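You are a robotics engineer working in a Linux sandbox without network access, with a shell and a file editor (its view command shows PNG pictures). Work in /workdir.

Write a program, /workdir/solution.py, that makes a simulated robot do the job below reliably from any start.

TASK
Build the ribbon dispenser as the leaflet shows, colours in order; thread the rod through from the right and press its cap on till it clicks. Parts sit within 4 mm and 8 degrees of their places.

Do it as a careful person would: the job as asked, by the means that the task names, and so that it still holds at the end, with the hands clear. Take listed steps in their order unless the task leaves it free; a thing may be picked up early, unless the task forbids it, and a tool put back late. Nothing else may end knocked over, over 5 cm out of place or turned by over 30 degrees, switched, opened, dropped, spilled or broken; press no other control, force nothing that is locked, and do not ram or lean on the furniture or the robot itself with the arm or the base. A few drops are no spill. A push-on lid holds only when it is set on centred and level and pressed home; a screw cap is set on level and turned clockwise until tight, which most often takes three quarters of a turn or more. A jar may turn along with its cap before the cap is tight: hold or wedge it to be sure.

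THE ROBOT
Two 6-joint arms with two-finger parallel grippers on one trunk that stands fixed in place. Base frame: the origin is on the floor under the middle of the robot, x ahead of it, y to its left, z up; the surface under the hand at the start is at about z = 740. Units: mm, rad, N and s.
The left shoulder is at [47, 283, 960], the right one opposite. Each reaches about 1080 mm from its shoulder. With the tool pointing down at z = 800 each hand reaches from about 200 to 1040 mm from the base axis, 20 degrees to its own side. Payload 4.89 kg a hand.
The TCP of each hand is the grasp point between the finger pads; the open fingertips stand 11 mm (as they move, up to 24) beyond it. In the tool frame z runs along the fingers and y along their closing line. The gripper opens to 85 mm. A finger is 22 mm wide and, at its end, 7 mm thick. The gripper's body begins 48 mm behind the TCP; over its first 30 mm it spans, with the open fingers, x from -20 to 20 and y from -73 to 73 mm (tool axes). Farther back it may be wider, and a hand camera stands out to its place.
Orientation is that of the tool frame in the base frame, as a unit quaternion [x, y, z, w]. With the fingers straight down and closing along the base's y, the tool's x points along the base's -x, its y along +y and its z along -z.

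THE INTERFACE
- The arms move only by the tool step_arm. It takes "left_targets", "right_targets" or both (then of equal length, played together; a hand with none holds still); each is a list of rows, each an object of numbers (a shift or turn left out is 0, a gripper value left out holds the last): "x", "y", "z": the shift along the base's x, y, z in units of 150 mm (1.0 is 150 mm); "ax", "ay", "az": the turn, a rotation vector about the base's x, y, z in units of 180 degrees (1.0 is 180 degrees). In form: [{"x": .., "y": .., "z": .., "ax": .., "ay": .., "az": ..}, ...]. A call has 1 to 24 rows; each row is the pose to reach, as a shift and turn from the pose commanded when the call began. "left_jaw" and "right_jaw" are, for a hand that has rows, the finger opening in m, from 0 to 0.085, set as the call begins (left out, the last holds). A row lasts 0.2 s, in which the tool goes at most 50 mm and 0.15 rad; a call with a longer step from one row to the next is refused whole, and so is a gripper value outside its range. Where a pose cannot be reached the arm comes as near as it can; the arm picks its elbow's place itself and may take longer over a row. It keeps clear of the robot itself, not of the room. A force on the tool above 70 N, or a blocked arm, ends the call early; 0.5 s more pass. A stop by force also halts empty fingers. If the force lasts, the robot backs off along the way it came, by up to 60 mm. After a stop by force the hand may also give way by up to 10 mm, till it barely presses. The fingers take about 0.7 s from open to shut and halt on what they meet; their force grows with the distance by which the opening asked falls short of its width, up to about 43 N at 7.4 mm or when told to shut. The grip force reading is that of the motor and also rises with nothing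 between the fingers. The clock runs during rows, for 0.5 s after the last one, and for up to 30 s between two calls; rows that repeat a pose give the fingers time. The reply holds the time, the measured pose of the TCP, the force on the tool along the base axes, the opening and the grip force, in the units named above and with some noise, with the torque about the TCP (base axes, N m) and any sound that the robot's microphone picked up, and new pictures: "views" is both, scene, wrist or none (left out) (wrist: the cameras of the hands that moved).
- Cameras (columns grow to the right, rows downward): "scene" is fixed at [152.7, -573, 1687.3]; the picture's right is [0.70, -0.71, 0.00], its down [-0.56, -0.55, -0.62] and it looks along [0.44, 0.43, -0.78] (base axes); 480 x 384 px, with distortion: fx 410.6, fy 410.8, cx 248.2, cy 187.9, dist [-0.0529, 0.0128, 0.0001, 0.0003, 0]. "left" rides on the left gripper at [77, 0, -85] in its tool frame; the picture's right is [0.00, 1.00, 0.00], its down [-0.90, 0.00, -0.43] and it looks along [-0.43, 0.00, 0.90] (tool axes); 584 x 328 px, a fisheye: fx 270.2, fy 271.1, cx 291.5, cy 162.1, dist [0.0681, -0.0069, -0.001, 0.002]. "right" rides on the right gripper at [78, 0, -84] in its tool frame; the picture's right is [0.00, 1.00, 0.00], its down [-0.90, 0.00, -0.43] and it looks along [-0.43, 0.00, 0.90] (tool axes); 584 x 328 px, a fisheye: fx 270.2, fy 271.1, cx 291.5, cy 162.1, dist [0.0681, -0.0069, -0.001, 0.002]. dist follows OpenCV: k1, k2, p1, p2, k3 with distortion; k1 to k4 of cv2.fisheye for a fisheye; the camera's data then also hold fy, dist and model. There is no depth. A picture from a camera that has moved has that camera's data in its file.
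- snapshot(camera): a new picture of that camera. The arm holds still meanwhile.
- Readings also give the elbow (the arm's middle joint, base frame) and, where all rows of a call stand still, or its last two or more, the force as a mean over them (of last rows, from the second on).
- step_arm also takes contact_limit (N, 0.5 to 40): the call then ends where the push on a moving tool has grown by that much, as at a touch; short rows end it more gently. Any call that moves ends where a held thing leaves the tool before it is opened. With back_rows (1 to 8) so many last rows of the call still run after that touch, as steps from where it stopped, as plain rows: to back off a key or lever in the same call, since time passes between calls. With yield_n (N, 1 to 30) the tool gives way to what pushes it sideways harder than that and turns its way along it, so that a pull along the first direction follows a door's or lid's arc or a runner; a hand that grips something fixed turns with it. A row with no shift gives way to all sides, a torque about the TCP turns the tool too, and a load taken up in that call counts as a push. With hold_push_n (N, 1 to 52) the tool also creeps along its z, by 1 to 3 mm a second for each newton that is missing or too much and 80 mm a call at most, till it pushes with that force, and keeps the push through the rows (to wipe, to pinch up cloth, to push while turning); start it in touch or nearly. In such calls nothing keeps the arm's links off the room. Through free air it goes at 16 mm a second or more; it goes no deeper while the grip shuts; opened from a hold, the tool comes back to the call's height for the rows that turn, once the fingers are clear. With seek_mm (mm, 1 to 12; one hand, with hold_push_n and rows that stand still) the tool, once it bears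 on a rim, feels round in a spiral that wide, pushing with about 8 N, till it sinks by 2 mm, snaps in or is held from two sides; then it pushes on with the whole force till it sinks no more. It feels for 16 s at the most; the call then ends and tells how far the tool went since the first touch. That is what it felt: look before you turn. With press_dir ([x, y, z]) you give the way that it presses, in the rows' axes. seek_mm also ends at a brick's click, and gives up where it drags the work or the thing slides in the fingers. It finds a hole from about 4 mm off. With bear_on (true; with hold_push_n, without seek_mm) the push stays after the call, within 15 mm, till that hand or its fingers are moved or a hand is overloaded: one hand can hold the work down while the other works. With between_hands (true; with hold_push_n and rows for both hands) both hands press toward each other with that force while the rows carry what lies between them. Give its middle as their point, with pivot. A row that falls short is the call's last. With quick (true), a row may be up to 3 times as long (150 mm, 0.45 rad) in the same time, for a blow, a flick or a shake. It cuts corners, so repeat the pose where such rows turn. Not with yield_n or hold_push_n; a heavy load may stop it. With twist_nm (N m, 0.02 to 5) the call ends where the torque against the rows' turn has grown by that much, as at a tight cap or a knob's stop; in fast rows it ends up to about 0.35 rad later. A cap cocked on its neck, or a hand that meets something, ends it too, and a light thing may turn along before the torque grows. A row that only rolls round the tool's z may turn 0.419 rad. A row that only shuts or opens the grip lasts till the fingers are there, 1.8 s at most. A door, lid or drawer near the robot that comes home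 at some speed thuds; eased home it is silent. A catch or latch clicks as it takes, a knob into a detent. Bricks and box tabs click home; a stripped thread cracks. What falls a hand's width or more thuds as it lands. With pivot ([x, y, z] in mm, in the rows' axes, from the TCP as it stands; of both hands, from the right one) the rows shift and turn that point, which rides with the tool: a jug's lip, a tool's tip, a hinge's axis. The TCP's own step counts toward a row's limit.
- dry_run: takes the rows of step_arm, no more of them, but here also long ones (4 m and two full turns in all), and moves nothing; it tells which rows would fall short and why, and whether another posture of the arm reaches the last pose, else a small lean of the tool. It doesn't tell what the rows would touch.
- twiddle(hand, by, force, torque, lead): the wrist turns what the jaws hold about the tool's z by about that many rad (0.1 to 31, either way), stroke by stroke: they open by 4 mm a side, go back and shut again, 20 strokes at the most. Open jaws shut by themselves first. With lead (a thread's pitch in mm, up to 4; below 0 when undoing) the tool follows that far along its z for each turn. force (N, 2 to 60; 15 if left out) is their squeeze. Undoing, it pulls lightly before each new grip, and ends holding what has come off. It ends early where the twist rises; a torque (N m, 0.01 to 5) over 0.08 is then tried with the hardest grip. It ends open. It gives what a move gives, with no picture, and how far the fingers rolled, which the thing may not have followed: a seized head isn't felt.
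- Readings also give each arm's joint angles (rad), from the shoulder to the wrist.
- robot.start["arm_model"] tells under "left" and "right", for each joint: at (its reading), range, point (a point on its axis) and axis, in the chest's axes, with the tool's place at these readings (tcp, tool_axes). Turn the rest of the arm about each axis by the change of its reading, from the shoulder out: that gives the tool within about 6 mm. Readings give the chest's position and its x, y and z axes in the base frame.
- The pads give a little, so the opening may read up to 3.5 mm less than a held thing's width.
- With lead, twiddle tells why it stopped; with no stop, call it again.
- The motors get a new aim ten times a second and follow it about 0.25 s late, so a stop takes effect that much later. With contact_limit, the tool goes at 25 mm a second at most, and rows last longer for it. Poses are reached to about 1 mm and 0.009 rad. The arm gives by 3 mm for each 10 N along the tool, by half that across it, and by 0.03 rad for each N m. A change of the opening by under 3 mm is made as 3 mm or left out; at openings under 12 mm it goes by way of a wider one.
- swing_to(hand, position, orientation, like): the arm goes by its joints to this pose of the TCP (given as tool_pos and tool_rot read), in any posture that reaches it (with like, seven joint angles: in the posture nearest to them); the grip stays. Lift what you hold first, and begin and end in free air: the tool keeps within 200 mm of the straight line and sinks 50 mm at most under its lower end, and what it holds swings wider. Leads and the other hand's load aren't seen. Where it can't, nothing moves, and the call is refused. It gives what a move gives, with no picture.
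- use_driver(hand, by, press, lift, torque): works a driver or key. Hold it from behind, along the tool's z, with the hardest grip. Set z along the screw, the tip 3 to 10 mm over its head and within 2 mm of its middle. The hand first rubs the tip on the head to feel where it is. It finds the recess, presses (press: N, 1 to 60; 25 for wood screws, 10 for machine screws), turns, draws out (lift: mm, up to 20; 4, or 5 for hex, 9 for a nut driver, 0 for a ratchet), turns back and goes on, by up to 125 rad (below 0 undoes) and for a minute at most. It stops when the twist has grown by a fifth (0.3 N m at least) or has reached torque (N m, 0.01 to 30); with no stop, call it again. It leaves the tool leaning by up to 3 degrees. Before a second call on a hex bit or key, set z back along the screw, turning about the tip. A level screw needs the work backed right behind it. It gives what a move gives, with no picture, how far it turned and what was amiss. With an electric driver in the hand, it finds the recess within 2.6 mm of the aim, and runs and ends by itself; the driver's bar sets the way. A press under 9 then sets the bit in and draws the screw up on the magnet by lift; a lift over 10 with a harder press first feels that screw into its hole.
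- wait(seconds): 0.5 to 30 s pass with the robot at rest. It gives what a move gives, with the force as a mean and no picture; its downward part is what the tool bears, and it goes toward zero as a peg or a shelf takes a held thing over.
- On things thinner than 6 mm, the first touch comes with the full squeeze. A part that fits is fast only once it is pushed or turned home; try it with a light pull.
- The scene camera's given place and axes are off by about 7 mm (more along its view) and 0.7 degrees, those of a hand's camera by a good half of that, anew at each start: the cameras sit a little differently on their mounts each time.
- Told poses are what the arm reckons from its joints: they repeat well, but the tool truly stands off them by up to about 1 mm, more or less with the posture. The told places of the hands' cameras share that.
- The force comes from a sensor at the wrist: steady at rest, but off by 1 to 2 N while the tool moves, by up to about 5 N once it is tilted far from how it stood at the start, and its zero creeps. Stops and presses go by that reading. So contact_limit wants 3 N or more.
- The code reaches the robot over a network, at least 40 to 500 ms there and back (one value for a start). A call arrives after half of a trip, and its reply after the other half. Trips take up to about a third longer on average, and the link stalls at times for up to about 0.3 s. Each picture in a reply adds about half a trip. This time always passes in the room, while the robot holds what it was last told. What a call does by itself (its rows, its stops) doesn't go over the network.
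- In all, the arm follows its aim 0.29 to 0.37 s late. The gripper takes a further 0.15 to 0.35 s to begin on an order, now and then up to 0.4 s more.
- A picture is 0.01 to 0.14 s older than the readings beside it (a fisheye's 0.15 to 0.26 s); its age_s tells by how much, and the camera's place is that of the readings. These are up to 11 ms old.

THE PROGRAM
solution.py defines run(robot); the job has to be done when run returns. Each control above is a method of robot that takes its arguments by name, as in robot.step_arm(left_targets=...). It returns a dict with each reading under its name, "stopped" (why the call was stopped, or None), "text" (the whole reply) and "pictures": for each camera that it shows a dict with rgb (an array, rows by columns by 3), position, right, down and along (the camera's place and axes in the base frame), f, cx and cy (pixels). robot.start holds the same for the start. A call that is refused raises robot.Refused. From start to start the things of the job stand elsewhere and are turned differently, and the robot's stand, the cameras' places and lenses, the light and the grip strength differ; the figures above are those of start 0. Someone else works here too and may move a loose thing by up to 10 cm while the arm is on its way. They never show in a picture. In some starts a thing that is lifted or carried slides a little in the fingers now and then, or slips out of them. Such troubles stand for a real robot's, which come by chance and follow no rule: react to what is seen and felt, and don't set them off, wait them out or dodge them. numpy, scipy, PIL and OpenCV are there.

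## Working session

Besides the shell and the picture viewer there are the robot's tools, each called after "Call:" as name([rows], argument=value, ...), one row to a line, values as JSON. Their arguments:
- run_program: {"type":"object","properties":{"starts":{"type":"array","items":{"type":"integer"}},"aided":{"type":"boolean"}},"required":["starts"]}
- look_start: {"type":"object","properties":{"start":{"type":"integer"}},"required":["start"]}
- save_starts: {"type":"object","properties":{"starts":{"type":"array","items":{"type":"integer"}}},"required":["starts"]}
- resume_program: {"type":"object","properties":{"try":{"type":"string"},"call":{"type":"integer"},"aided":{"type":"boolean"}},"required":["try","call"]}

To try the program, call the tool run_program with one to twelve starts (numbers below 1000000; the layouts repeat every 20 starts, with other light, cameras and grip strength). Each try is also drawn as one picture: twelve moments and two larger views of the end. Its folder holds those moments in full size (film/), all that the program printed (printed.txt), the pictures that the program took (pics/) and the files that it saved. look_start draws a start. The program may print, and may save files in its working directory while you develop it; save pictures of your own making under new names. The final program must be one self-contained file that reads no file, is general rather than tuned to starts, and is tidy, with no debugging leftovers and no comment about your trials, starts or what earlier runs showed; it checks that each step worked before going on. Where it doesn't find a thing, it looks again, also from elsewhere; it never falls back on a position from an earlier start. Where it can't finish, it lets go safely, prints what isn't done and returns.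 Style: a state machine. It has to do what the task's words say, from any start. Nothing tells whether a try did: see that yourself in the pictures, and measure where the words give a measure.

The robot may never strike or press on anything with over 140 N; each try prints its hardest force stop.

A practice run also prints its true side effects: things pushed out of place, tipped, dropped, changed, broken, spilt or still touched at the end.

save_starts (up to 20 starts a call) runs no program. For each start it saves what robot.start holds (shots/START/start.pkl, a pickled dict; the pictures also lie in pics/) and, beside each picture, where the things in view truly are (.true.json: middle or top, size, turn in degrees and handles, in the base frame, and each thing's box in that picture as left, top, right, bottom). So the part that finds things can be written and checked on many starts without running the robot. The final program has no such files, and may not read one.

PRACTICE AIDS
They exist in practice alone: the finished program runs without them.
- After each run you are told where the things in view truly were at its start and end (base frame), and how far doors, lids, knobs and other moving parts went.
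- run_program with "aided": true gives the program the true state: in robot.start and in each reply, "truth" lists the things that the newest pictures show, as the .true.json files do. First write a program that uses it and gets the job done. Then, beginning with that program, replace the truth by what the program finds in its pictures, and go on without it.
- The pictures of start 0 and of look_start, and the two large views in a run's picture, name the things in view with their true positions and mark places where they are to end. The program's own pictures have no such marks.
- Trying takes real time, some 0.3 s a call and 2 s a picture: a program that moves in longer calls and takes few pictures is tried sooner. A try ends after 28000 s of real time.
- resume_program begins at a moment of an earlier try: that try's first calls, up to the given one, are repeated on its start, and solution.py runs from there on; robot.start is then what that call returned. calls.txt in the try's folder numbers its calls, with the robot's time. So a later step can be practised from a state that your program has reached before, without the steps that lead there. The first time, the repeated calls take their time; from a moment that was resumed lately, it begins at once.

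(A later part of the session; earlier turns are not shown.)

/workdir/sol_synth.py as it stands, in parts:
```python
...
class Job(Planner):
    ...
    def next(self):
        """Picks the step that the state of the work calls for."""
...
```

Call:
run_program(starts=[107,108,109,110,111,112,113,114,115,116,117,118], aided=false)

```text
start 107: the program ran to its end; ended at 1321 s after 489 calls; force stops 0; side effects: none; picture: runs/034_start107/film.png
truly, at the start (base frame, mm): dispenser base middle [664.0, -80.0, 758.0], turned 47.0 degrees; end plate middle [739.0, 289.0, 776.0], turned -92.0 degrees; end plate middle [737.0, 228.0, 776.0], turned -92.0 degrees; plywood divider middle [819.0, 286.0, 773.0], turned -92.0 degrees; plywood divider middle [817.0, 232.0, 773.0], turned -92.0 degrees; plywood divider middle [815.0, 178.0, 773.0], turned -92.0 degrees; plywood divider middle [813.0, 124.0, 773.0], turned -92.0 degrees; taped ribbon roll middle [809.0, -488.0, 752.0], turned -38.0 degrees; taped ribbon roll middle [673.0, -318.0, 766.0], turned -114.0 degrees; taped ribbon roll middle [500.0, -310.0, 752.0], turned -16.0 degrees; taped ribbon roll middle [635.0, -419.0, 766.0], turned -96.0 degrees; taped ribbon roll middle [865.0, -158.0, 752.0], turned 66.0 degrees; headed rod middle [553.0, -366.0, 768.0], turned -100.0 degrees; ribbon guide middle [614.0, 245.0, 767.0], turned -121.0 degrees; rod cap middle [742.0, 163.0, 764.0], turned -82.0 degrees; ribbon board middle [655.0, -375.0, 755.0], turned -96.0 degrees
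truly, at the end (base frame, mm): dispenser base middle [653.0, -85.0, 758.0], turned -90.0 degrees; end plate middle [661.0, -3.0, 784.0], turned -90.0 degrees; end plate middle [661.0, -167.0, 784.0], turned -90.0 degrees; plywood divider middle [661.0, -133.0, 781.0], turned -90.0 degrees; plywood divider middle [661.0, -101.0, 781.0], turned -90.0 degrees; taped ribbon roll middle [660.0, -21.0, 790.0], turned -180.0 degrees; taped ribbon roll middle [661.0, -53.0, 790.0], turned 0.0 degrees; taped ribbon roll middle [661.0, -84.0, 790.0], turned 0.0 degrees; taped ribbon roll middle [661.0, -116.0, 790.0], turned 0.0 degrees; taped ribbon roll middle [661.0, -147.0, 790.0], turned 180.0 degrees; headed rod middle [661.0, -88.0, 789.0], turned 180.0 degrees; ribbon guide middle [611.0, -85.0, 775.0], turned -90.0 degrees; rod cap middle [662.0, 11.0, 789.0], turned 180.0 degrees; ribbon board middle [655.0, -375.0, 755.0], turned -96.0 degrees; satin petal box middle [560.0, -755.0, 755.0], turned -91.0 degrees; hair clip box middle [660.0, -755.0, 756.0], turned -90.0 degrees
LINE_UP: the end plate slipped out of the fingers
RECOVER: the end plate slipped out of the fingers
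CARRY: the end plate slipped out of the fingers
TAKE: the cap is not where it was
CARRY: the cap slipped out of the fingers
The dispenser is built.

start 108: the program ran to its end; ended at 1177 s after 393 calls; force stops 0; side effects: none; picture: runs/034_start108/film.png
truly, at the start (base frame, mm): dispenser base middle [622.0, 7.0, 758.0], turned -90.0 degrees; end plate middle [594.0, 418.0, 776.0], turned -85.0 degrees; end plate middle [599.0, 357.0, 776.0], turned -85.0 degrees; plywood divider middle [673.0, 426.0, 773.0], turned -85.0 degrees; plywood divider middle [678.0, 372.0, 773.0], turned -85.0 degrees; plywood divider middle [683.0, 318.0, 773.0], turned -85.0 degrees; plywood divider middle [688.0, 264.0, 773.0], turned -85.0 degrees; taped ribbon roll middle [584.0, -399.0, 759.0], turned 84.0 degrees; taped ribbon roll middle [598.0, -201.0, 766.0], turned 49.0 degrees; taped ribbon roll middle [472.0, -36.0, 752.0], turned 8.0 degrees; taped ribbon roll middle [589.0, -301.0, 766.0], turned -102.0 degrees; taped ribbon roll middle [412.0, -219.0, 752.0], turned -80.0 degrees; headed rod middle [513.0, -241.0, 768.0], turned -106.0 degrees; ribbon guide middle [486.0, 147.0, 761.0], turned -99.0 degrees; rod cap middle [583.0, 314.0, 764.0], turned -10.0 degrees; divider board middle [596.0, 337.0, 747.0], turned -85.0 degrees
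truly, at the end (base frame, mm): dispenser base middle [622.0, 7.0, 758.0], turned -90.0 degrees; end plate middle [630.0, 88.0, 784.0], turned -90.0 degrees; end plate middle [630.0, -75.0, 784.0], turned -90.0 degrees; plywood divider middle [630.0, -41.0, 781.0], turned -90.0 degrees; plywood divider middle [630.0, -9.0, 781.0], turned -90.0 degrees; taped ribbon roll middle [629.0, 71.0, 790.0], turned -180.0 degrees; taped ribbon roll middle [629.0, 39.0, 790.0], turned -180.0 degrees; taped ribbon roll middle [629.0, 8.0, 790.0], turned 0.0 degrees; taped ribbon roll middle [630.0, -25.0, 790.0], turned 0.0 degrees; taped ribbon roll middle [629.0, -56.0, 790.0], turned 0.0 degrees; headed rod middle [630.0, 4.0, 789.0], turned -90.0 degrees; ribbon guide middle [580.0, 7.0, 775.0], turned -90.0 degrees; rod cap middle [629.0, 103.0, 789.0], turned 0.0 degrees; satin petal box middle [460.0, -655.0, 755.0], turned -91.0 degrees; hair clip box middle [560.0, -655.0, 756.0], turned -90.0 degrees; divider board middle [596.0, 337.0, 747.0], turned -85.0 degrees
TAKE: the white roll is not where it was
The dispenser is built.

start 109: the program ran to its end; ended at 1071 s after 397 calls; force stops 0; side effects: none; picture: runs/034_start109/film.png
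truly, at the start (base frame, mm): dispenser base middle [712.0, 95.0, 758.0], turned -157.0 degrees; end plate middle [751.0, 459.0, 776.0], turned -94.0 degrees; end plate middle [747.0, 398.0, 776.0], turned -94.0 degrees; plywood divider middle [831.0, 454.0, 773.0], turned -94.0 degrees; plywood divider middle [827.0, 400.0, 773.0], turned -94.0 degrees; plywood divider middle [824.0, 346.0, 773.0], turned -94.0 degrees; plywood divider middle [821.0, 292.0, 773.0], turned -94.0 degrees; taped ribbon roll middle [714.0, -378.0, 752.0], turned -139.0 degrees; taped ribbon roll middle [708.0, -147.0, 766.0], turned -90.0 degrees; taped ribbon roll middle [811.0, -232.0, 766.0], turned -42.0 degrees; taped ribbon roll middle [690.0, -239.0, 766.0], turned -62.0 degrees; taped ribbon roll middle [849.0, -376.0, 752.0], turned 148.0 degrees; headed rod middle [622.0, -194.0, 768.0], turned -92.0 degrees; ribbon guide middle [563.0, 283.0, 753.0], turned 94.0 degrees; rod cap middle [715.0, 360.0, 764.0], turned 47.0 degrees; divider board middle [741.0, 378.0, 747.0], turned -94.0 degrees
truly, at the end (base frame, mm): dispenser base middle [692.0, 91.0, 758.0], turned -90.0 degrees; end plate middle [700.0, 173.0, 784.0], turned -90.0 degrees; end plate middle [700.0, 9.0, 784.0], turned -90.0 degrees; plywood divider middle [700.0, 43.0, 781.0], turned -90.0 degrees; plywood divider middle [700.0, 75.0, 781.0], turned -90.0 degrees; taped ribbon roll middle [699.0, 155.0, 790.0], turned 0.0 degrees; taped ribbon roll middle [700.0, 123.0, 790.0], turned -180.0 degrees; taped ribbon roll middle [700.0, 91.0, 790.0], turned -180.0 degrees; taped ribbon roll middle [700.0, 59.0, 790.0], turned 0.0 degrees; taped ribbon roll middle [700.0, 27.0, 790.0], turned 0.0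 degrees; headed rod middle [700.0, 88.0, 789.0], turned -89.0 degrees; ribbon guide middle [650.0, 91.0, 775.0], turned 90.0 degrees; rod cap middle [700.0, 187.0, 789.0], turned 180.0 degrees; satin petal box middle [610.0, -605.0, 755.0], turned -91.0 degrees; hair clip box middle [710.0, -605.0, 756.0], turned -90.0 degrees; divider board middle [741.0, 378.0, 747.0], turned -94.0 degrees
The dispenser is built.

start 110: the program ran to its end; ended at 1168 s after 398 calls; force stops 0; side effects: none; picture: runs/034_start110/film.png
truly, at the start (base frame, mm): dispenser base middle [764.0, -17.0, 758.0], turned -141.0 degrees; end plate middle [842.0, 336.0, 776.0], turned -101.0 degrees; end plate middle [831.0, 276.0, 776.0], turned -101.0 degrees; plywood divider middle [921.0, 321.0, 773.0], turned -101.0 degrees; plywood divider middle [911.0, 268.0, 773.0], turned -101.0 degrees; plywood divider middle [901.0, 215.0, 773.0], turned -101.0 degrees; plywood divider middle [891.0, 162.0, 773.0], turned -101.0 degrees; taped ribbon roll middle [852.0, -492.0, 752.0], turned -70.0 degrees; taped ribbon roll middle [748.0, -255.0, 766.0], turned 89.0 degrees; taped ribbon roll middle [881.0, -361.0, 766.0], turned 111.0 degrees; taped ribbon roll middle [758.0, -368.0, 766.0], turned -158.0 degrees; taped ribbon roll middle [890.0, -228.0, 766.0], turned 175.0 degrees; headed rod middle [676.0, -323.0, 768.0], turned -86.0 degrees; ribbon guide middle [963.0, 162.0, 753.0], turned -111.0 degrees; rod cap middle [770.0, 238.0, 764.0], turned 106.0 degrees; ribbon board middle [778.0, -315.0, 755.0], turned -87.0 degrees
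truly, at the end (base frame, mm): dispenser base middle [681.0, -11.0, 758.0], turned -90.0 degrees; end plate middle [689.0, 71.0, 784.0], turned -90.0 degrees; end plate middle [689.0, -93.0, 784.0], turned -90.0 degrees; plywood divider middle [689.0, -59.0, 781.0], turned -90.0 degrees; plywood divider middle [689.0, -27.0, 781.0], turned -90.0 degrees; taped ribbon roll middle [690.0, 53.0, 790.0], turned 180.0 degrees; taped ribbon roll middle [689.0, 21.0, 790.0], turned -180.0 degrees; taped ribbon roll middle [690.0, -10.0, 790.0], turned 0.0 degrees; taped ribbon roll middle [689.0, -42.0, 790.0], turned 0.0 degrees; taped ribbon roll middle [690.0, -74.0, 790.0], turned 0.0 degrees; headed rod middle [689.0, -13.0, 789.0], turned -89.0 degrees; ribbon guide middle [639.0, -11.0, 775.0], turned -90.0 degrees; rod cap middle [689.0, 86.0, 789.0], turned 180.0 degrees; satin petal box middle [660.0, -705.0, 755.0], turned -91.0 degrees; ribbon board middle [778.0, -315.0, 755.0], turned -87.0 degrees; hair clip box middle [760.0, -705.0, 756.0], turned -90.0 degrees
The dispenser is built.

start 111: the program ran to its end; ended at 1301 s after 458 calls; force stops 0; side effects: none; picture: runs/034_start111/film.png
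truly, at the start (base frame, mm): dispenser base middle [718.0, -2.0, 758.0], turned 89.0 degrees; end plate middle [677.0, 350.0, 776.0], turned -93.0 degrees; end plate middle [674.0, 289.0, 776.0], turned -93.0 degrees; plywood divider middle [757.0, 346.0, 773.0], turned -93.0 degrees; plywood divider middle [754.0, 292.0, 773.0], turned -93.0 degrees; plywood divider middle [751.0, 238.0, 773.0], turned -93.0 degrees; plywood divider middle [748.0, 184.0, 773.0], turned -93.0 degrees; taped ribbon roll middle [662.0, -494.0, 752.0], turned -45.0 degrees; taped ribbon roll middle [660.0, -286.0, 766.0], turned -104.0 degrees; taped ribbon roll middle [746.0, -389.0, 766.0], turned -6.0 degrees; taped ribbon roll middle [638.0, -373.0, 766.0], turned -104.0 degrees; taped ribbon roll middle [558.0, -64.0, 752.0], turned -4.0 degrees; headed rod middle [564.0, -310.0, 768.0], turned -106.0 degrees; ribbon guide middle [549.0, 326.0, 767.0], turned 84.0 degrees; rod cap middle [655.0, 258.0, 764.0], turned 52.0 degrees; ribbon board middle [663.0, -333.0, 755.0], turned -104.0 degrees
truly, at the end (base frame, mm): dispenser base middle [685.0, 7.0, 758.0], turned -90.0 degrees; end plate middle [693.0, 89.0, 784.0], turned -90.0 degrees; end plate middle [693.0, -75.0, 784.0], turned -90.0 degrees; plywood divider middle [693.0, -41.0, 781.0], turned -90.0 degrees; plywood divider middle [693.0, -9.0, 781.0], turned -90.0 degrees; taped ribbon roll middle [694.0, 71.0, 790.0], turned -180.0 degrees; taped ribbon roll middle [692.0, 38.0, 790.0], turned 0.0 degrees; taped ribbon roll middle [692.0, 7.0, 790.0], turned -180.0 degrees; taped ribbon roll middle [693.0, -25.0, 790.0], turned 0.0 degrees; taped ribbon roll middle [693.0, -56.0, 790.0], turned 0.0 degrees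; headed rod middle [693.0, 4.0, 789.0], turned -90.0 degrees; ribbon guide middle [643.0, 7.0, 775.0], turned 90.0 degrees; rod cap middle [693.0, 103.0, 789.0], turned -180.0 degrees; ribbon board middle [663.0, -333.0, 755.0], turned -104.0 degrees; satin petal box middle [560.0, -705.0, 755.0], turned -91.0 degrees; hair clip box middle [660.0, -705.0, 756.0], turned -90.0 degrees
CARRY: the divider slipped out of the fingers
LIFT: the divider slipped out of the fingers
TAKE: the green roll is not where it was
The dispenser is built.

start 112: the program ran to its end; ended at 1240 s after 439 calls; force stops 0; side effects: none; picture: runs/034_start112/film.png
truly, at the start (base frame, mm): dispenser base middle [629.0, -96.0, 758.0], turned -76.0 degrees; end plate middle [606.0, 245.0, 776.0], turned -89.0 degrees; end plate middle [607.0, 184.0, 776.0], turned -89.0 degrees; plywood divider middle [686.0, 245.0, 773.0], turned -89.0 degrees; plywood divider middle [687.0, 191.0, 773.0], turned -89.0 degrees; plywood divider middle [687.0, 137.0, 773.0], turned -89.0 degrees; plywood divider middle [688.0, 83.0, 773.0], turned -89.0 degrees; taped ribbon roll middle [413.0, -467.0, 752.0], turned -138.0 degrees; taped ribbon roll middle [550.0, -350.0, 766.0], turned -32.0 degrees; taped ribbon roll middle [659.0, -583.0, 752.0], turned -61.0 degrees; taped ribbon roll middle [627.0, -457.0, 766.0], turned -52.0 degrees; taped ribbon roll middle [640.0, -265.0, 760.0], turned 98.0 degrees; headed rod middle [478.0, -405.0, 768.0], turned -93.0 degrees; ribbon guide middle [431.0, 160.0, 748.0], turned -101.0 degrees; rod cap middle [550.0, 196.0, 764.0], turned -126.0 degrees; divider board middle [602.0, 164.0, 747.0], turned -89.0 degrees
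truly, at the end (base frame, mm): dispenser base middle [593.0, -86.0, 758.0], turned -85.0 degrees; end plate middle [594.0, -4.0, 784.0], turned -85.0 degrees; end plate middle [608.0, -167.0, 784.0], turned -85.0 degrees; plywood divider middle [606.0, -133.0, 781.0], turned -85.0 degrees; plywood divider middle [603.0, -102.0, 781.0], turned -85.0 degrees; taped ribbon roll middle [595.0, -23.0, 790.0], turned 5.0 degrees; taped ribbon roll middle [599.0, -54.0, 790.0], turned 5.0 degrees; taped ribbon roll middle [601.0, -85.0, 790.0], turned -175.0 degrees; taped ribbon roll middle [605.0, -117.0, 790.0], turned -175.0 degrees; taped ribbon roll middle [606.0, -149.0, 790.0], turned -175.0 degrees; headed rod middle [601.0, -89.0, 789.0], turned -85.0 degrees; ribbon guide middle [551.0, -90.0, 775.0], turned -85.0 degrees; rod cap middle [593.0, 10.0, 789.0], turned 5.0 degrees; ribbon board middle [580.0, -404.0, 755.0], turned -90.0 degrees; satin petal box middle [460.0, -805.0, 755.0], turned -91.0 degrees; hair clip box middle [560.0, -805.0, 756.0], turned -90.0 degrees
MOVE_BASE: the base slipped out of the fingers
MOVE_BASE: the base slipped out of the fingers
TAKE: the guide is not where it was
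The dispenser is built.

start 113: the program ran to its end; ended at 1107 s after 390 calls; force stops 0; side effects: none; picture: runs/034_start113/film.png
truly, at the start (base frame, mm): dispenser base middle [564.0, -153.0, 758.0], turned 50.0 degrees; end plate middle [620.0, 237.0, 776.0], turned -84.0 degrees; end plate middle [626.0, 177.0, 776.0], turned -84.0 degrees; plywood divider middle [700.0, 245.0, 773.0], turned -84.0 degrees; plywood divider middle [705.0, 192.0, 773.0], turned -84.0 degrees; plywood divider middle [711.0, 138.0, 773.0], turned -84.0 degrees; plywood divider middle [716.0, 84.0, 773.0], turned -84.0 degrees; taped ribbon roll middle [646.0, -541.0, 762.0], turned 87.0 degrees; taped ribbon roll middle [526.0, -389.0, 766.0], turned -2.0 degrees; taped ribbon roll middle [713.0, -377.0, 763.0], turned -16.0 degrees; taped ribbon roll middle [562.0, -460.0, 766.0], turned -88.0 degrees; taped ribbon roll middle [759.0, -266.0, 752.0], turned 167.0 degrees; headed rod middle [473.0, -421.0, 768.0], turned -90.0 degrees; ribbon guide middle [712.0, 303.0, 753.0], turned -167.0 degrees; rod cap middle [634.0, 97.0, 764.0], turned -84.0 degrees; ribbon board middle [575.0, -415.0, 755.0], turned -88.0 degrees
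truly, at the end (base frame, mm): dispenser base middle [639.0, -90.0, 758.0], turned -90.0 degrees; end plate middle [647.0, -8.0, 784.0], turned -90.0 degrees; end plate middle [646.0, -172.0, 784.0], turned -90.0 degrees; plywood divider middle [647.0, -138.0, 781.0], turned -90.0 degrees; plywood divider middle [647.0, -106.0, 781.0], turned -90.0 degrees; taped ribbon roll middle [646.0, -26.0, 790.0], turned 180.0 degrees; taped ribbon roll middle [648.0, -57.0, 790.0], turned 0.0 degrees; taped ribbon roll middle [648.0, -89.0, 790.0], turned 180.0 degrees; taped ribbon roll middle [647.0, -122.0, 790.0], turned 0.0 degrees; taped ribbon roll middle [647.0, -152.0, 790.0], turned 0.0 degrees; headed rod middle [646.0, -93.0, 789.0], turned -6.0 degrees; ribbon guide middle [597.0, -90.0, 775.0], turned -90.0 degrees; rod cap middle [646.0, 6.0, 789.0], turned 0.0 degrees; ribbon board middle [575.0, -415.0, 755.0], turned -88.0 degrees; satin petal box middle [460.0, -805.0, 755.0], turned -91.0 degrees; hair clip box middle [560.0, -805.0, 756.0], turned -90.0 degrees
The dispenser is built.

start 114: the program ran to its end; ended at 1071 s after 393 calls; force stops 0; side effects: none; picture: runs/034_start114/film.png
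truly, at the start (base frame, mm): dispenser base middle [708.0, -90.0, 758.0], turned -143.0 degrees; end plate middle [688.0, 312.0, 776.0], turned -95.0 degrees; end plate middle [682.0, 251.0, 776.0], turned -95.0 degrees; plywood divider middle [767.0, 305.0, 773.0], turned -95.0 degrees; plywood divider middle [763.0, 251.0, 773.0], turned -95.0 degrees; plywood divider middle [758.0, 197.0, 773.0], turned -95.0 degrees; plywood divider middle [753.0, 143.0, 773.0], turned -95.0 degrees; taped ribbon roll middle [655.0, -518.0, 759.0], turned 145.0 degrees; taped ribbon roll middle [674.0, -309.0, 766.0], turned 170.0 degrees; taped ribbon roll middle [775.0, -482.0, 766.0], turned 135.0 degrees; taped ribbon roll middle [675.0, -420.0, 766.0], turned -105.0 degrees; taped ribbon roll middle [761.0, -314.0, 766.0], turned 107.0 degrees; headed rod middle [602.0, -356.0, 768.0], turned -107.0 degrees; ribbon guide middle [599.0, 190.0, 767.0], turned 75.0 degrees; rod cap middle [676.0, 171.0, 764.0], turned -95.0 degrees; ribbon board middle [701.0, -381.0, 755.0], turned -105.0 degrees
truly, at the end (base frame, mm): dispenser base middle [649.0, -76.0, 758.0], turned -90.0 degrees; end plate middle [658.0, 6.0, 784.0], turned -91.0 degrees; end plate middle [657.0, -158.0, 784.0], turned -90.0 degrees; plywood divider middle [656.0, -124.0, 781.0], turned -90.0 degrees; plywood divider middle [657.0, -91.0, 781.0], turned -91.0 degrees; taped ribbon roll middle [657.0, -11.0, 790.0], turned 180.0 degrees; taped ribbon roll middle [657.0, -44.0, 790.0], turned 180.0 degrees; taped ribbon roll middle [657.0, -75.0, 790.0], turned 0.0 degrees; taped ribbon roll middle [656.0, -108.0, 790.0], turned 0.0 degrees; taped ribbon roll middle [658.0, -139.0, 790.0],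 turned 180.0 degrees; headed rod middle [657.0, -79.0, 789.0], turned -177.0 degrees; ribbon guide middle [607.0, -75.0, 775.0], turned 90.0 degrees; rod cap middle [658.0, 21.0, 789.0], turned 0.0 degrees; ribbon board middle [701.0, -381.0, 755.0], turned -105.0 degrees; satin petal box middle [560.0, -755.0, 755.0], turned -91.0 degrees; divider board middle [676.0, 231.0, 747.0], turned -95.0 degrees
The dispenser is built.

start 115: the program ran to its end; ended at 1079 s after 410 calls; force stops 0; side effects: none; picture: runs/034_start115/film.png
truly, at the start (base frame, mm): dispenser base middle [555.0, -75.0, 758.0], turned 103.0 degrees; end plate middle [616.0, 306.0, 776.0], turned -82.0 degrees; end plate middle [624.0, 245.0, 776.0], turned -82.0 degrees; plywood divider middle [695.0, 317.0, 773.0], turned -82.0 degrees; plywood divider middle [702.0, 263.0, 773.0], turned -82.0 degrees; plywood divider middle [710.0, 210.0, 773.0], turned -82.0 degrees; plywood divider middle [717.0, 156.0, 773.0], turned -82.0 degrees; taped ribbon roll middle [735.0, -502.0, 764.0], turned -150.0 degrees; taped ribbon roll middle [598.0, -332.0, 766.0], turned -92.0 degrees; taped ribbon roll middle [731.0, -393.0, 766.0], turned 19.0 degrees; taped ribbon roll middle [579.0, -421.0, 766.0], turned -115.0 degrees; taped ribbon roll middle [728.0, -258.0, 764.0], turned -14.0 degrees; headed rod middle [509.0, -375.0, 768.0], turned -90.0 degrees; ribbon guide middle [625.0, 66.0, 753.0], turned 179.0 degrees; rod cap middle [579.0, 181.0, 764.0], turned 79.0 degrees; ribbon board middle [611.0, -377.0, 755.0], turned -92.0 degrees
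truly, at the end (base frame, mm): dispenser base middle [597.0, -96.0, 758.0], turned -90.0 degrees; end plate middle [606.0, -15.0, 784.0], turned -90.0 degrees; end plate middle [605.0, -178.0, 784.0], turned -90.0 degrees; plywood divider middle [605.0, -144.0, 781.0], turned -90.0 degrees; plywood divider middle [605.0, -112.0, 781.0], turned -90.0 degrees; plywood divider middle [605.0, -80.0, 781.0], turned -90.0 degrees; taped ribbon roll middle [605.0, -32.0, 790.0], turned 180.0 degrees; taped ribbon roll middle [605.0, -63.0, 790.0], turned -1.0 degrees; taped ribbon roll middle [606.0, -96.0, 790.0], turned 180.0 degrees; taped ribbon roll middle [606.0, -127.0, 790.0], turned -1.0 degrees; taped ribbon roll middle [605.0, -159.0, 790.0], turned 0.0 degrees; headed rod middle [605.0, -99.0, 789.0], turned -90.0 degrees; ribbon guide middle [555.0, -95.0, 775.0], turned -90.0 degrees; rod cap middle [606.0, 0.0, 790.0], turned 180.0 degrees; ribbon board middle [611.0, -377.0, 755.0], turned -92.0 degrees; satin petal box middle [460.0, -755.0, 755.0], turned -91.0 degrees
TAKE: the purple roll is not where it was
The dispenser is built.

start 116: the program ran to its end; ended at 1094 s after 395 calls; force stops 0; side effects: none; picture: runs/034_start116/film.png
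truly, at the start (base frame, mm): dispenser base middle [700.0, -23.0, 758.0], turned 153.0 degrees; end plate middle [631.0, 372.0, 776.0], turned -90.0 degrees; end plate middle [631.0, 311.0, 776.0], turned -90.0 degrees; plywood divider middle [711.0, 373.0, 773.0], turned -90.0 degrees; plywood divider middle [711.0, 319.0, 773.0], turned -90.0 degrees; plywood divider middle [712.0, 265.0, 773.0], turned -90.0 degrees; plywood divider middle [712.0, 211.0, 773.0], turned -90.0 degrees; taped ribbon roll middle [741.0, -416.0, 752.0], turned 114.0 degrees; taped ribbon roll middle [615.0, -215.0, 766.0], turned -90.0 degrees; taped ribbon roll middle [740.0, -181.0, 766.0], turned -150.0 degrees; taped ribbon roll middle [615.0, -305.0, 766.0], turned -90.0 degrees; taped ribbon roll middle [459.0, -347.0, 752.0], turned -70.0 degrees; headed rod middle [528.0, -262.0, 768.0], turned -92.0 degrees; ribbon guide middle [813.0, 360.0, 753.0], turned -73.0 degrees; rod cap middle [617.0, 270.0, 764.0], turned -33.0 degrees; ribbon board middle [630.0, -260.0, 755.0], turned -90.0 degrees
truly, at the end (base frame, mm): dispenser base middle [648.0, -5.0, 758.0], turned -90.0 degrees; end plate middle [656.0, 78.0, 784.0], turned -90.0 degrees; end plate middle [656.0, -87.0, 784.0], turned -90.0 degrees; plywood divider middle [656.0, -53.0, 781.0], turned -90.0 degrees; plywood divider middle [656.0, -21.0, 781.0], turned -90.0 degrees; taped ribbon roll middle [657.0, 59.0, 790.0], turned 0.0 degrees; taped ribbon roll middle [655.0, 27.0, 790.0], turned -180.0 degrees; taped ribbon roll middle [655.0, -4.0, 790.0], turned 0.0 degrees; taped ribbon roll middle [656.0, -37.0, 790.0], turned 0.0 degrees; taped ribbon roll middle [657.0, -67.0, 790.0], turned 180.0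 degrees; headed rod middle [656.0, -8.0, 789.0], turned -88.0 degrees; ribbon guide middle [606.0, -5.0, 775.0], turned -90.0 degrees; rod cap middle [656.0, 92.0, 789.0], turned 0.0 degrees; satin petal box middle [510.0, -655.0, 755.0], turned -91.0 degrees; hair clip box middle [610.0, -655.0, 756.0], turned -90.0 degrees; divider board middle [626.0, 291.0, 747.0], turned -90.0 degrees
The dispenser is built.

start 117: the program ran to its end; ended at 1345 s after 456 calls; force stops 0; side effects: none; picture: runs/034_start117/film.png
truly, at the start (base frame, mm): dispenser base middle [598.0, -80.0, 758.0], turned 133.0 degrees; end plate middle [656.0, 312.0, 776.0], turned -99.0 degrees; end plate middle [647.0, 251.0, 776.0], turned -99.0 degrees; plywood divider middle [735.0, 299.0, 773.0], turned -99.0 degrees; plywood divider middle [727.0, 246.0, 773.0], turned -99.0 degrees; plywood divider middle [718.0, 193.0, 773.0], turned -99.0 degrees; plywood divider middle [710.0, 139.0, 773.0], turned -99.0 degrees; taped ribbon roll middle [585.0, -504.0, 759.0], turned -160.0 degrees; taped ribbon roll middle [646.0, -325.0, 766.0], turned -102.0 degrees; taped ribbon roll middle [714.0, -493.0, 766.0], turned 1.0 degrees; taped ribbon roll middle [627.0, -413.0, 766.0], turned -102.0 degrees; taped ribbon roll middle [734.0, -381.0, 766.0], turned -14.0 degrees; headed rod middle [551.0, -352.0, 768.0], turned -103.0 degrees; ribbon guide middle [546.0, 284.0, 767.0], turned -135.0 degrees; rod cap middle [634.0, 172.0, 764.0], turned -99.0 degrees; divider board middle [638.0, 233.0, 747.0], turned -99.0 degrees
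truly, at the end (base frame, mm): dispenser base middle [625.0, -90.0, 758.0], turned -90.0 degrees; end plate middle [633.0, -8.0, 784.0], turned -90.0 degrees; end plate middle [633.0, -172.0, 784.0], turned -90.0 degrees; plywood divider middle [633.0, -138.0, 781.0], turned -90.0 degrees; plywood divider middle [633.0, -106.0, 781.0], turned -90.0 degrees; plywood divider middle [633.0, -74.0, 781.0], turned -90.0 degrees; plywood divider middle [633.0, -42.0, 781.0], turned -90.0 degrees; taped ribbon roll middle [633.0, -26.0, 790.0], turned 0.0 degrees; taped ribbon roll middle [633.0, -58.0, 790.0], turned 0.0 degrees; taped ribbon roll middle [634.0, -89.0, 790.0], turned 180.0 degrees; taped ribbon roll middle [633.0, -122.0, 790.0], turned 0.0 degrees; taped ribbon roll middle [633.0, -152.0, 790.0], turned 180.0 degrees; headed rod middle [633.0, -93.0, 789.0], turned -9.0 degrees; ribbon guide middle [583.0, -90.0, 775.0], turned -90.0 degrees; rod cap middle [634.0, 6.0, 789.0], turned 0.0 degrees; ribbon board middle [651.0, -372.0, 755.0], turned -102.0 degrees
CARRY: the end plate slipped out of the fingers
TAKE: the white roll is not where it was
The dispenser is built.

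start 118: the program ran to its end; ended at 1114 s after 421 calls; force stops 0; side effects: none; picture: runs/034_start118/film.png
truly, at the start (base frame, mm): dispenser base middle [797.0, -67.0, 758.0], turned 52.0 degrees; end plate middle [737.0, 275.0, 776.0], turned -96.0 degrees; end plate middle [731.0, 215.0, 776.0], turned -96.0 degrees; plywood divider middle [817.0, 267.0, 773.0], turned -96.0 degrees; plywood divider middle [811.0, 214.0, 773.0], turned -96.0 degrees; plywood divider middle [806.0, 160.0, 773.0], turned -96.0 degrees; plywood divider middle [801.0, 106.0, 773.0], turned -96.0 degrees; taped ribbon roll middle [907.0, -275.0, 752.0], turned 121.0 degrees; taped ribbon roll middle [699.0, -309.0, 766.0], turned -90.0 degrees; taped ribbon roll middle [628.0, -92.0, 752.0], turned 110.0 degrees; taped ribbon roll middle [699.0, -399.0, 766.0], turned -90.0 degrees; taped ribbon roll middle [713.0, -515.0, 752.0], turned -3.0 degrees; headed rod middle [612.0, -356.0, 768.0], turned -94.0 degrees; ribbon guide middle [757.0, 337.0, 761.0], turned -23.0 degrees; rod cap middle [761.0, 162.0, 764.0], turned 166.0 degrees; divider board middle [724.0, 195.0, 747.0], turned -96.0 degrees
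truly, at the end (base frame, mm): dispenser base middle [738.0, -39.0, 758.0], turned -90.0 degrees; end plate middle [747.0, 42.0, 784.0], turned -90.0 degrees; end plate middle [747.0, -121.0, 784.0], turned 90.0 degrees; plywood divider middle [747.0, -87.0, 781.0], turned -90.0 degrees; plywood divider middle [747.0, -55.0, 781.0], turned -90.0 degrees; taped ribbon roll middle [746.0, 25.0, 790.0], turned 0.0 degrees; taped ribbon roll middle [746.0, -8.0, 790.0], turned 0.0 degrees; taped ribbon roll middle [747.0, -39.0, 790.0], turned 0.0 degrees; taped ribbon roll middle [746.0, -71.0, 790.0], turned 0.0 degrees; taped ribbon roll middle [747.0, -102.0, 790.0], turned 180.0 degrees; headed rod middle [747.0, -42.0, 789.0], turned -90.0 degrees; ribbon guide middle [696.0, -39.0, 775.0], turned -90.0 degrees; rod cap middle [747.0, 57.0, 789.0], turned -1.0 degrees; ribbon board middle [714.0, -354.0, 755.0], turned -90.0 degrees; satin petal box middle [610.0, -755.0, 755.0], turned -91.0 degrees; hair clip box middle [710.0, -755.0, 756.0], turned -90.0 degrees
LINE_UP: the end plate slipped out of the fingers
The dispenser is built.
```

```bash
cd /workdir && cp solution.py sol_034_final.py && cp -r src src_034
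ls runs/034_start107 runs/034_start107/film; ls runs/034_start107/pics | tail -4; python - <<'E'
import cv2,glob,numpy as np
ims=[]
for s in range(107,119):
    fs=sorted(glob.glob(f'/workdir/runs/034_start{s}/pics/*_left.png'),key=lambda f:int(f.split('/')[-1].split('_')[0]))
    im=cv2.imread(fs[-1]); im=cv2.resize(im[0:230,130:450],None,fx=1.25,fy=1.25,interpolation=cv2.INTER_CUBIC)
    cv2.putText(im,str(s),(5,20),0,.7,(255,0,0),2); ims.append(im)
cv2.imwrite('/workdir/v/a.png',np.vstack([np.hstack(ims[i:i+4]) for i in range(0,12,4)]))
E
```

```text
runs/034_start107:
calls.txt
film
film.png
pics
printed.txt
solution.py

runs/034_start107/film:
00_0s.png
01_40s.png
02_66s.png
03_148s.png
04_221s.png
05_305s.png
06_448s.png
07_556s.png
08_762s.png
09_1048s.png
10_1166s.png
11_1321s.png
538_left.json
538_left.png
540_left.json
540_left.png
```

View /workdir/v/a.png

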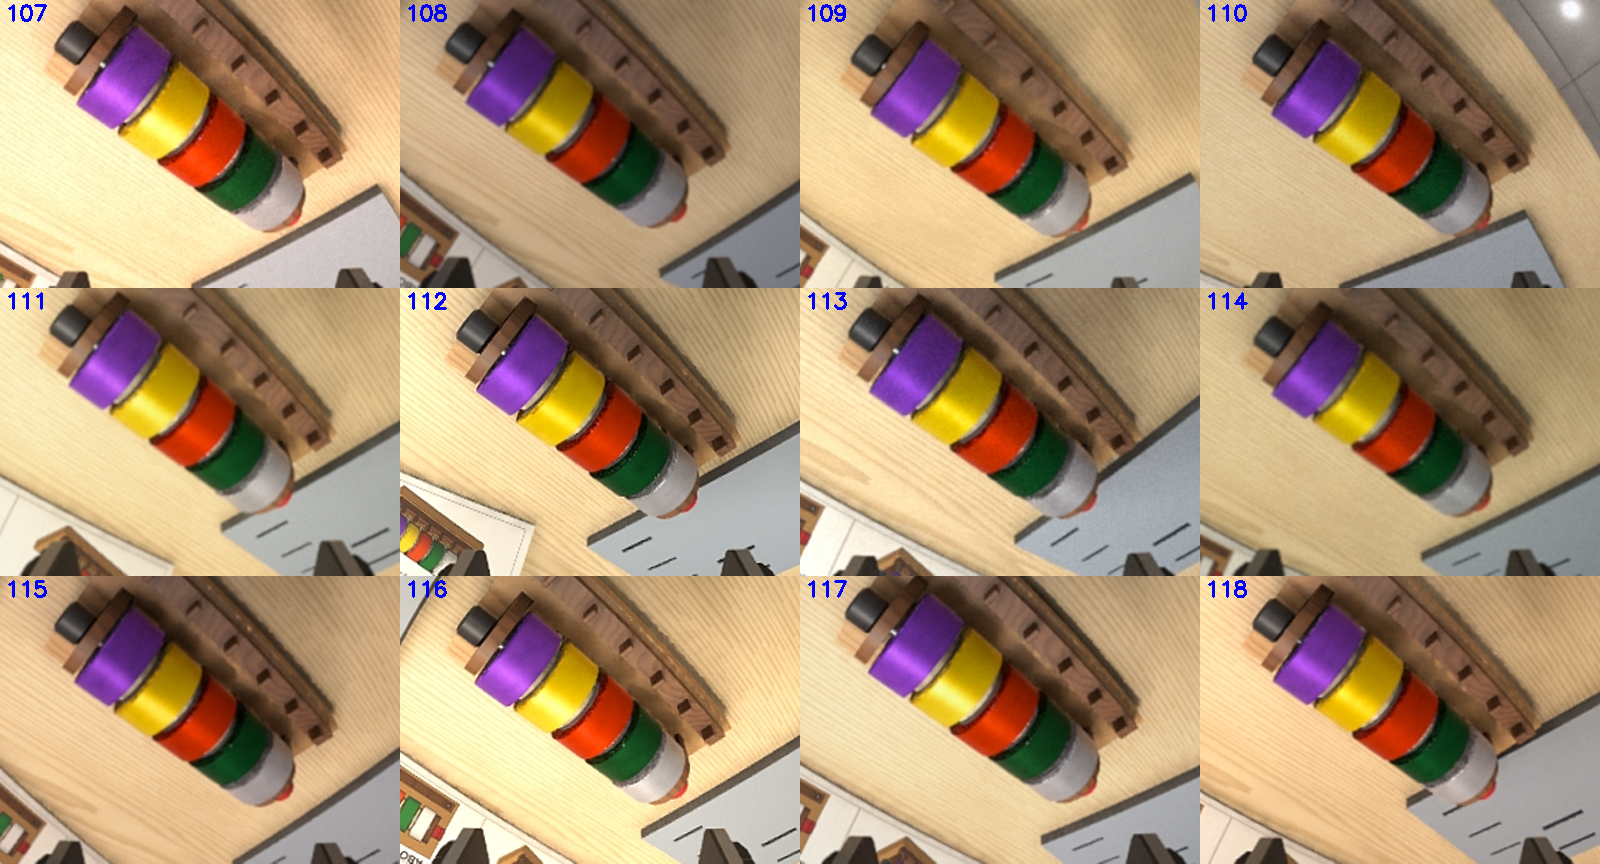

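View /workdir/runs/034_start107/film.png

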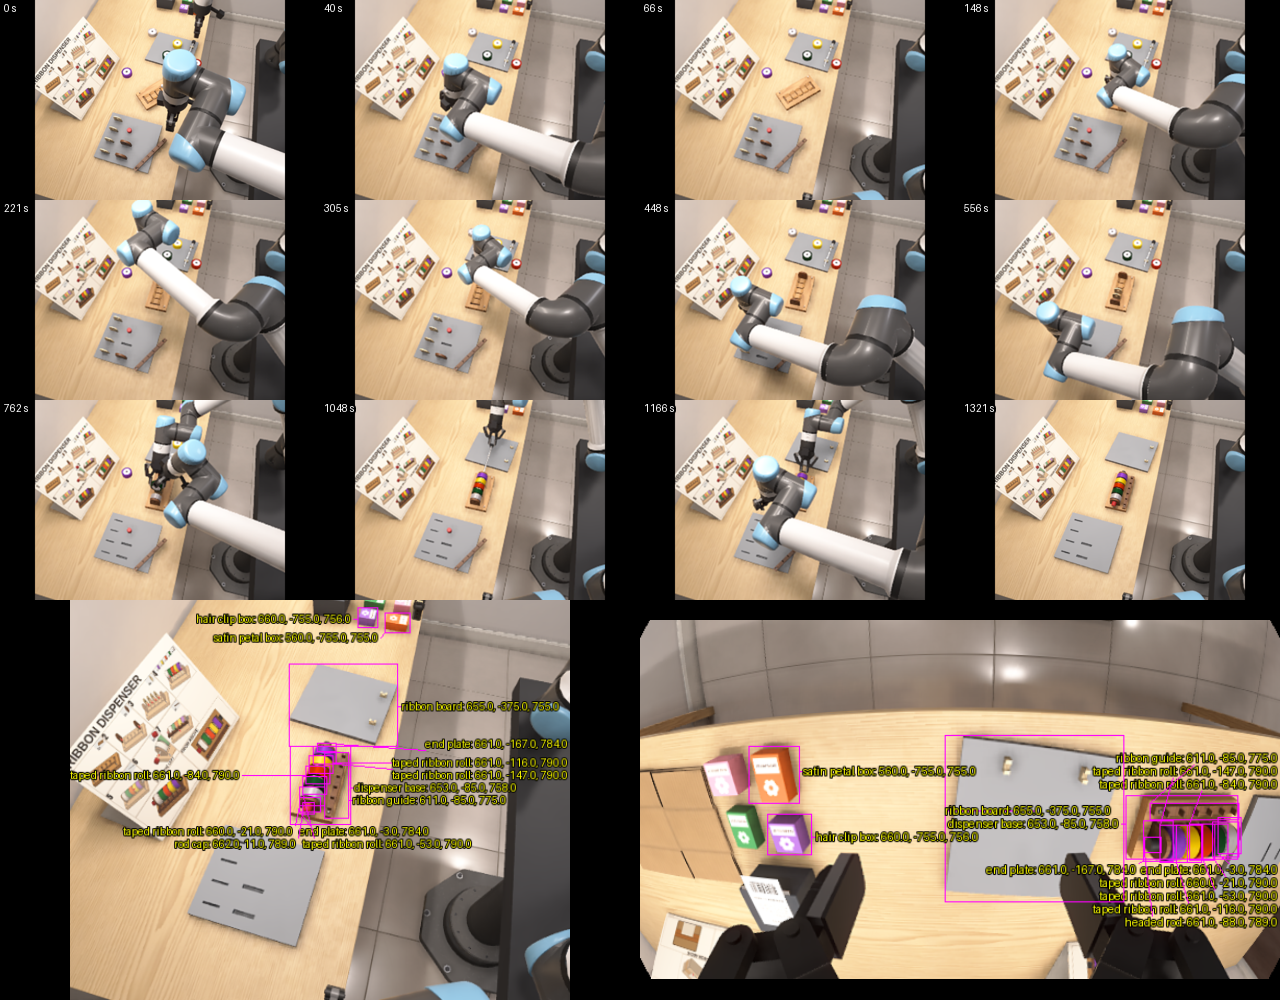

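```bash
cd /workdir && head -3 runs/034_start107/calls.txt; grep -ci snap runs/034_start1*/calls.txt | tr '\n' ' '; grep -v 'step_arm$' runs/034_start107/calls.txt | head -12 | cut -c1-200; ls runs/034_start109/pics | grep -c png; cat runs/034_start109/pics/$(ls runs/034_start109/pics | grep right.json | tail -1)
```

```text
1 3.2 s step_arm
2 6.2 s step_arm
3 7.4 s step_arm
runs/034_start107/calls.txt:0 runs/034_start108/calls.txt:0 runs/034_start109/calls.txt:0 runs/034_start110/calls.txt:0 runs/034_start111/calls.txt:0 runs/034_start112/calls.txt:0 runs/034_start113/calls.txt:0 runs/034_start114/calls.txt:0 runs/034_start115/calls.txt:0 runs/034_start116/calls.txt:0 runs/034_start117/calls.txt:0 runs/034_start118/calls.txt:0 114
{"position": [424.1, -480.4, 1124.3], "right": [-0.0007, 1.0, 0.0026], "down": [0.9047, -0.0004, 0.4262], "along": [0.4262, 0.0027, -0.9047], "f": 270.2, "cx": 291.5, "cy": 162.1, "fy": 271.1, "dist": [0.0681, -0.0069, -0.001, 0.002], "model": "fisheye", "age_s": 0.225}
```

```bash
cd /workdir && for d in runs/028_* runs/030_* runs/027_*; do echo -n "$(grep -c 'PRESS cap' $d/printed.txt)/$(grep -c 'feel.*snap' $d/printed.txt) "; done; echo; python - <<'E'
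import cv2,glob,numpy as np
ims=[]
for s in range(107,119):
    fs=sorted(glob.glob(f'/workdir/runs/034_start{s}/pics/*.png'),key=lambda f:int(f.split('/')[-1].split('_')[0]))
    R=['right' in f for f in fs]
    k=next(i for i in range(35,len(fs)) if all(R[i:i+4]))
    im=cv2.imread(fs[k]); im=cv2.resize(im[0:230,130:450],None,fx=1.25,fy=1.25,interpolation=cv2.INTER_CUBIC)
    cv2.putText(im,str(s),(5,20),0,.7,(255,0,0),2); ims.append(im)
cv2.imwrite('/workdir/v/a.png',np.vstack([np.hstack(ims[i:i+4]) for i in range(0,12,4)]))
E
```

```text
0/0 1/1 1/1 1/1 1/1 0/0 0/0 1/1 1/1 1/1 1/1 1/1 0/0 0/0 1/1 1/1 1/1 1/1 1/1 1/1 0/0 0/0 1/1 1/1 1/1 1/1 1/1 1/1 1/1 1/1 1/1 0/0 1/1 1/1 1/1 1/1 
```

View /workdir/v/a.png

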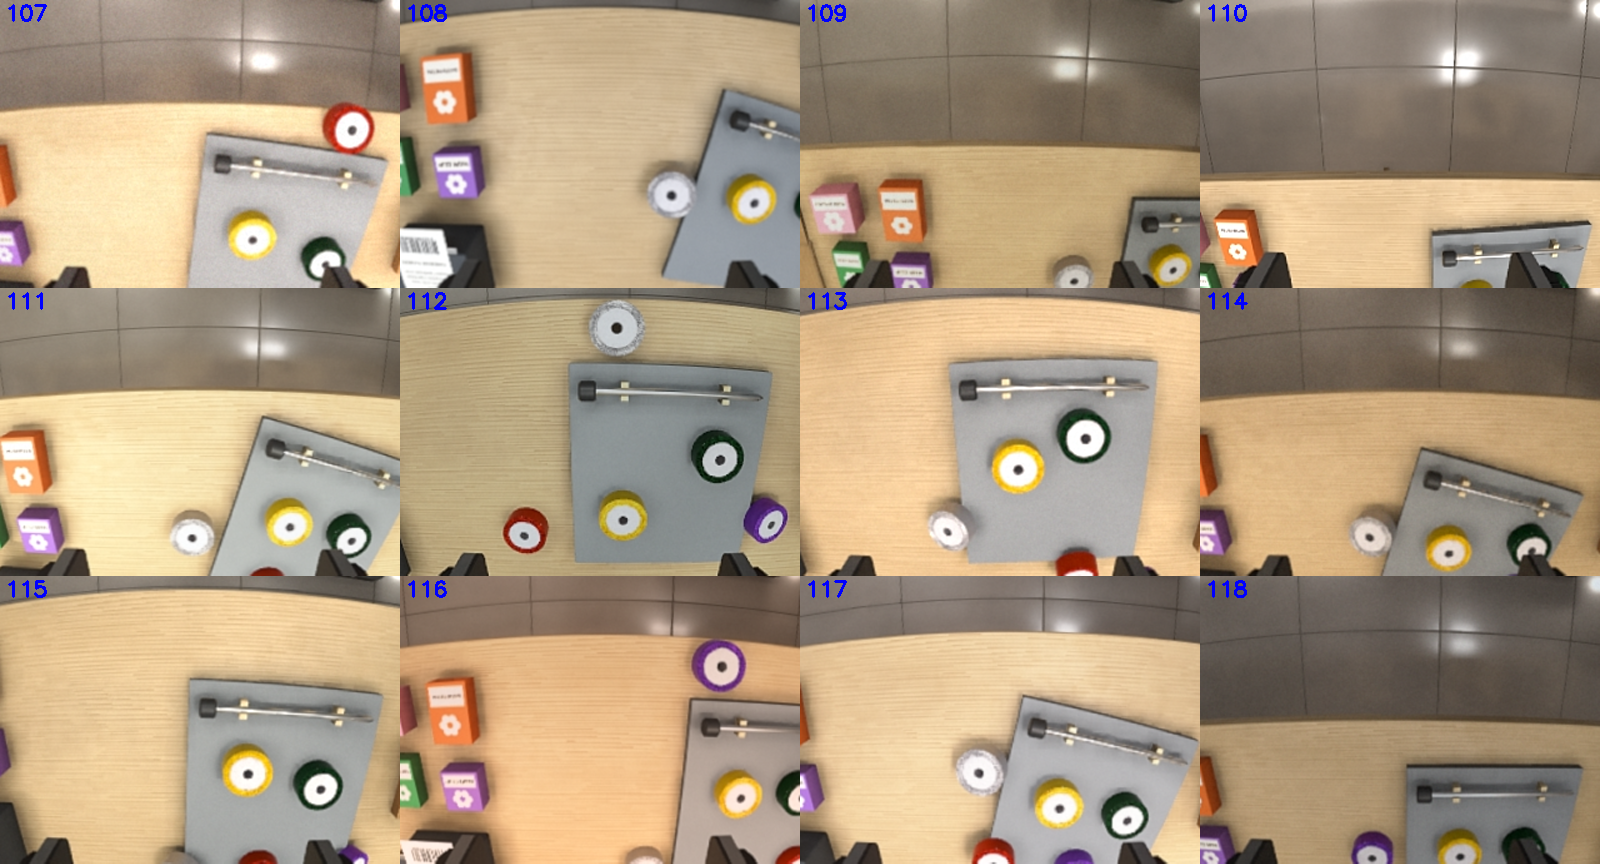

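```bash
cd /workdir && python - <<'E'
import cv2,glob,numpy as np
ims=[]
for s in range(107,119):
    fs=sorted(glob.glob(f'/workdir/runs/034_start{s}/pics/*.png'),key=lambda f:int(f.split('/')[-1].split('_')[0]))
    R=['right' in f for f in fs]
    k=next(i for i in range(35,len(fs)) if all(R[i:i+4]))
    j=next(i for i in range(k,len(fs)) if not R[i])
    row=[]
    im=cv2.imread(fs[k-1]); im=cv2.resize(im[0:230,130:450],None,fx=1.25,fy=1.25,interpolation=cv2.INTER_CUBIC)
    cv2.putText(im,str(s),(5,20),0,.7,(255,0,0),2); ims.append(im)
cv2.imwrite('/workdir/v/a.png',np.vstack([np.hstack(ims[i:i+4]) for i in range(0,12,4)]))
E
```

```text
(no output)
```

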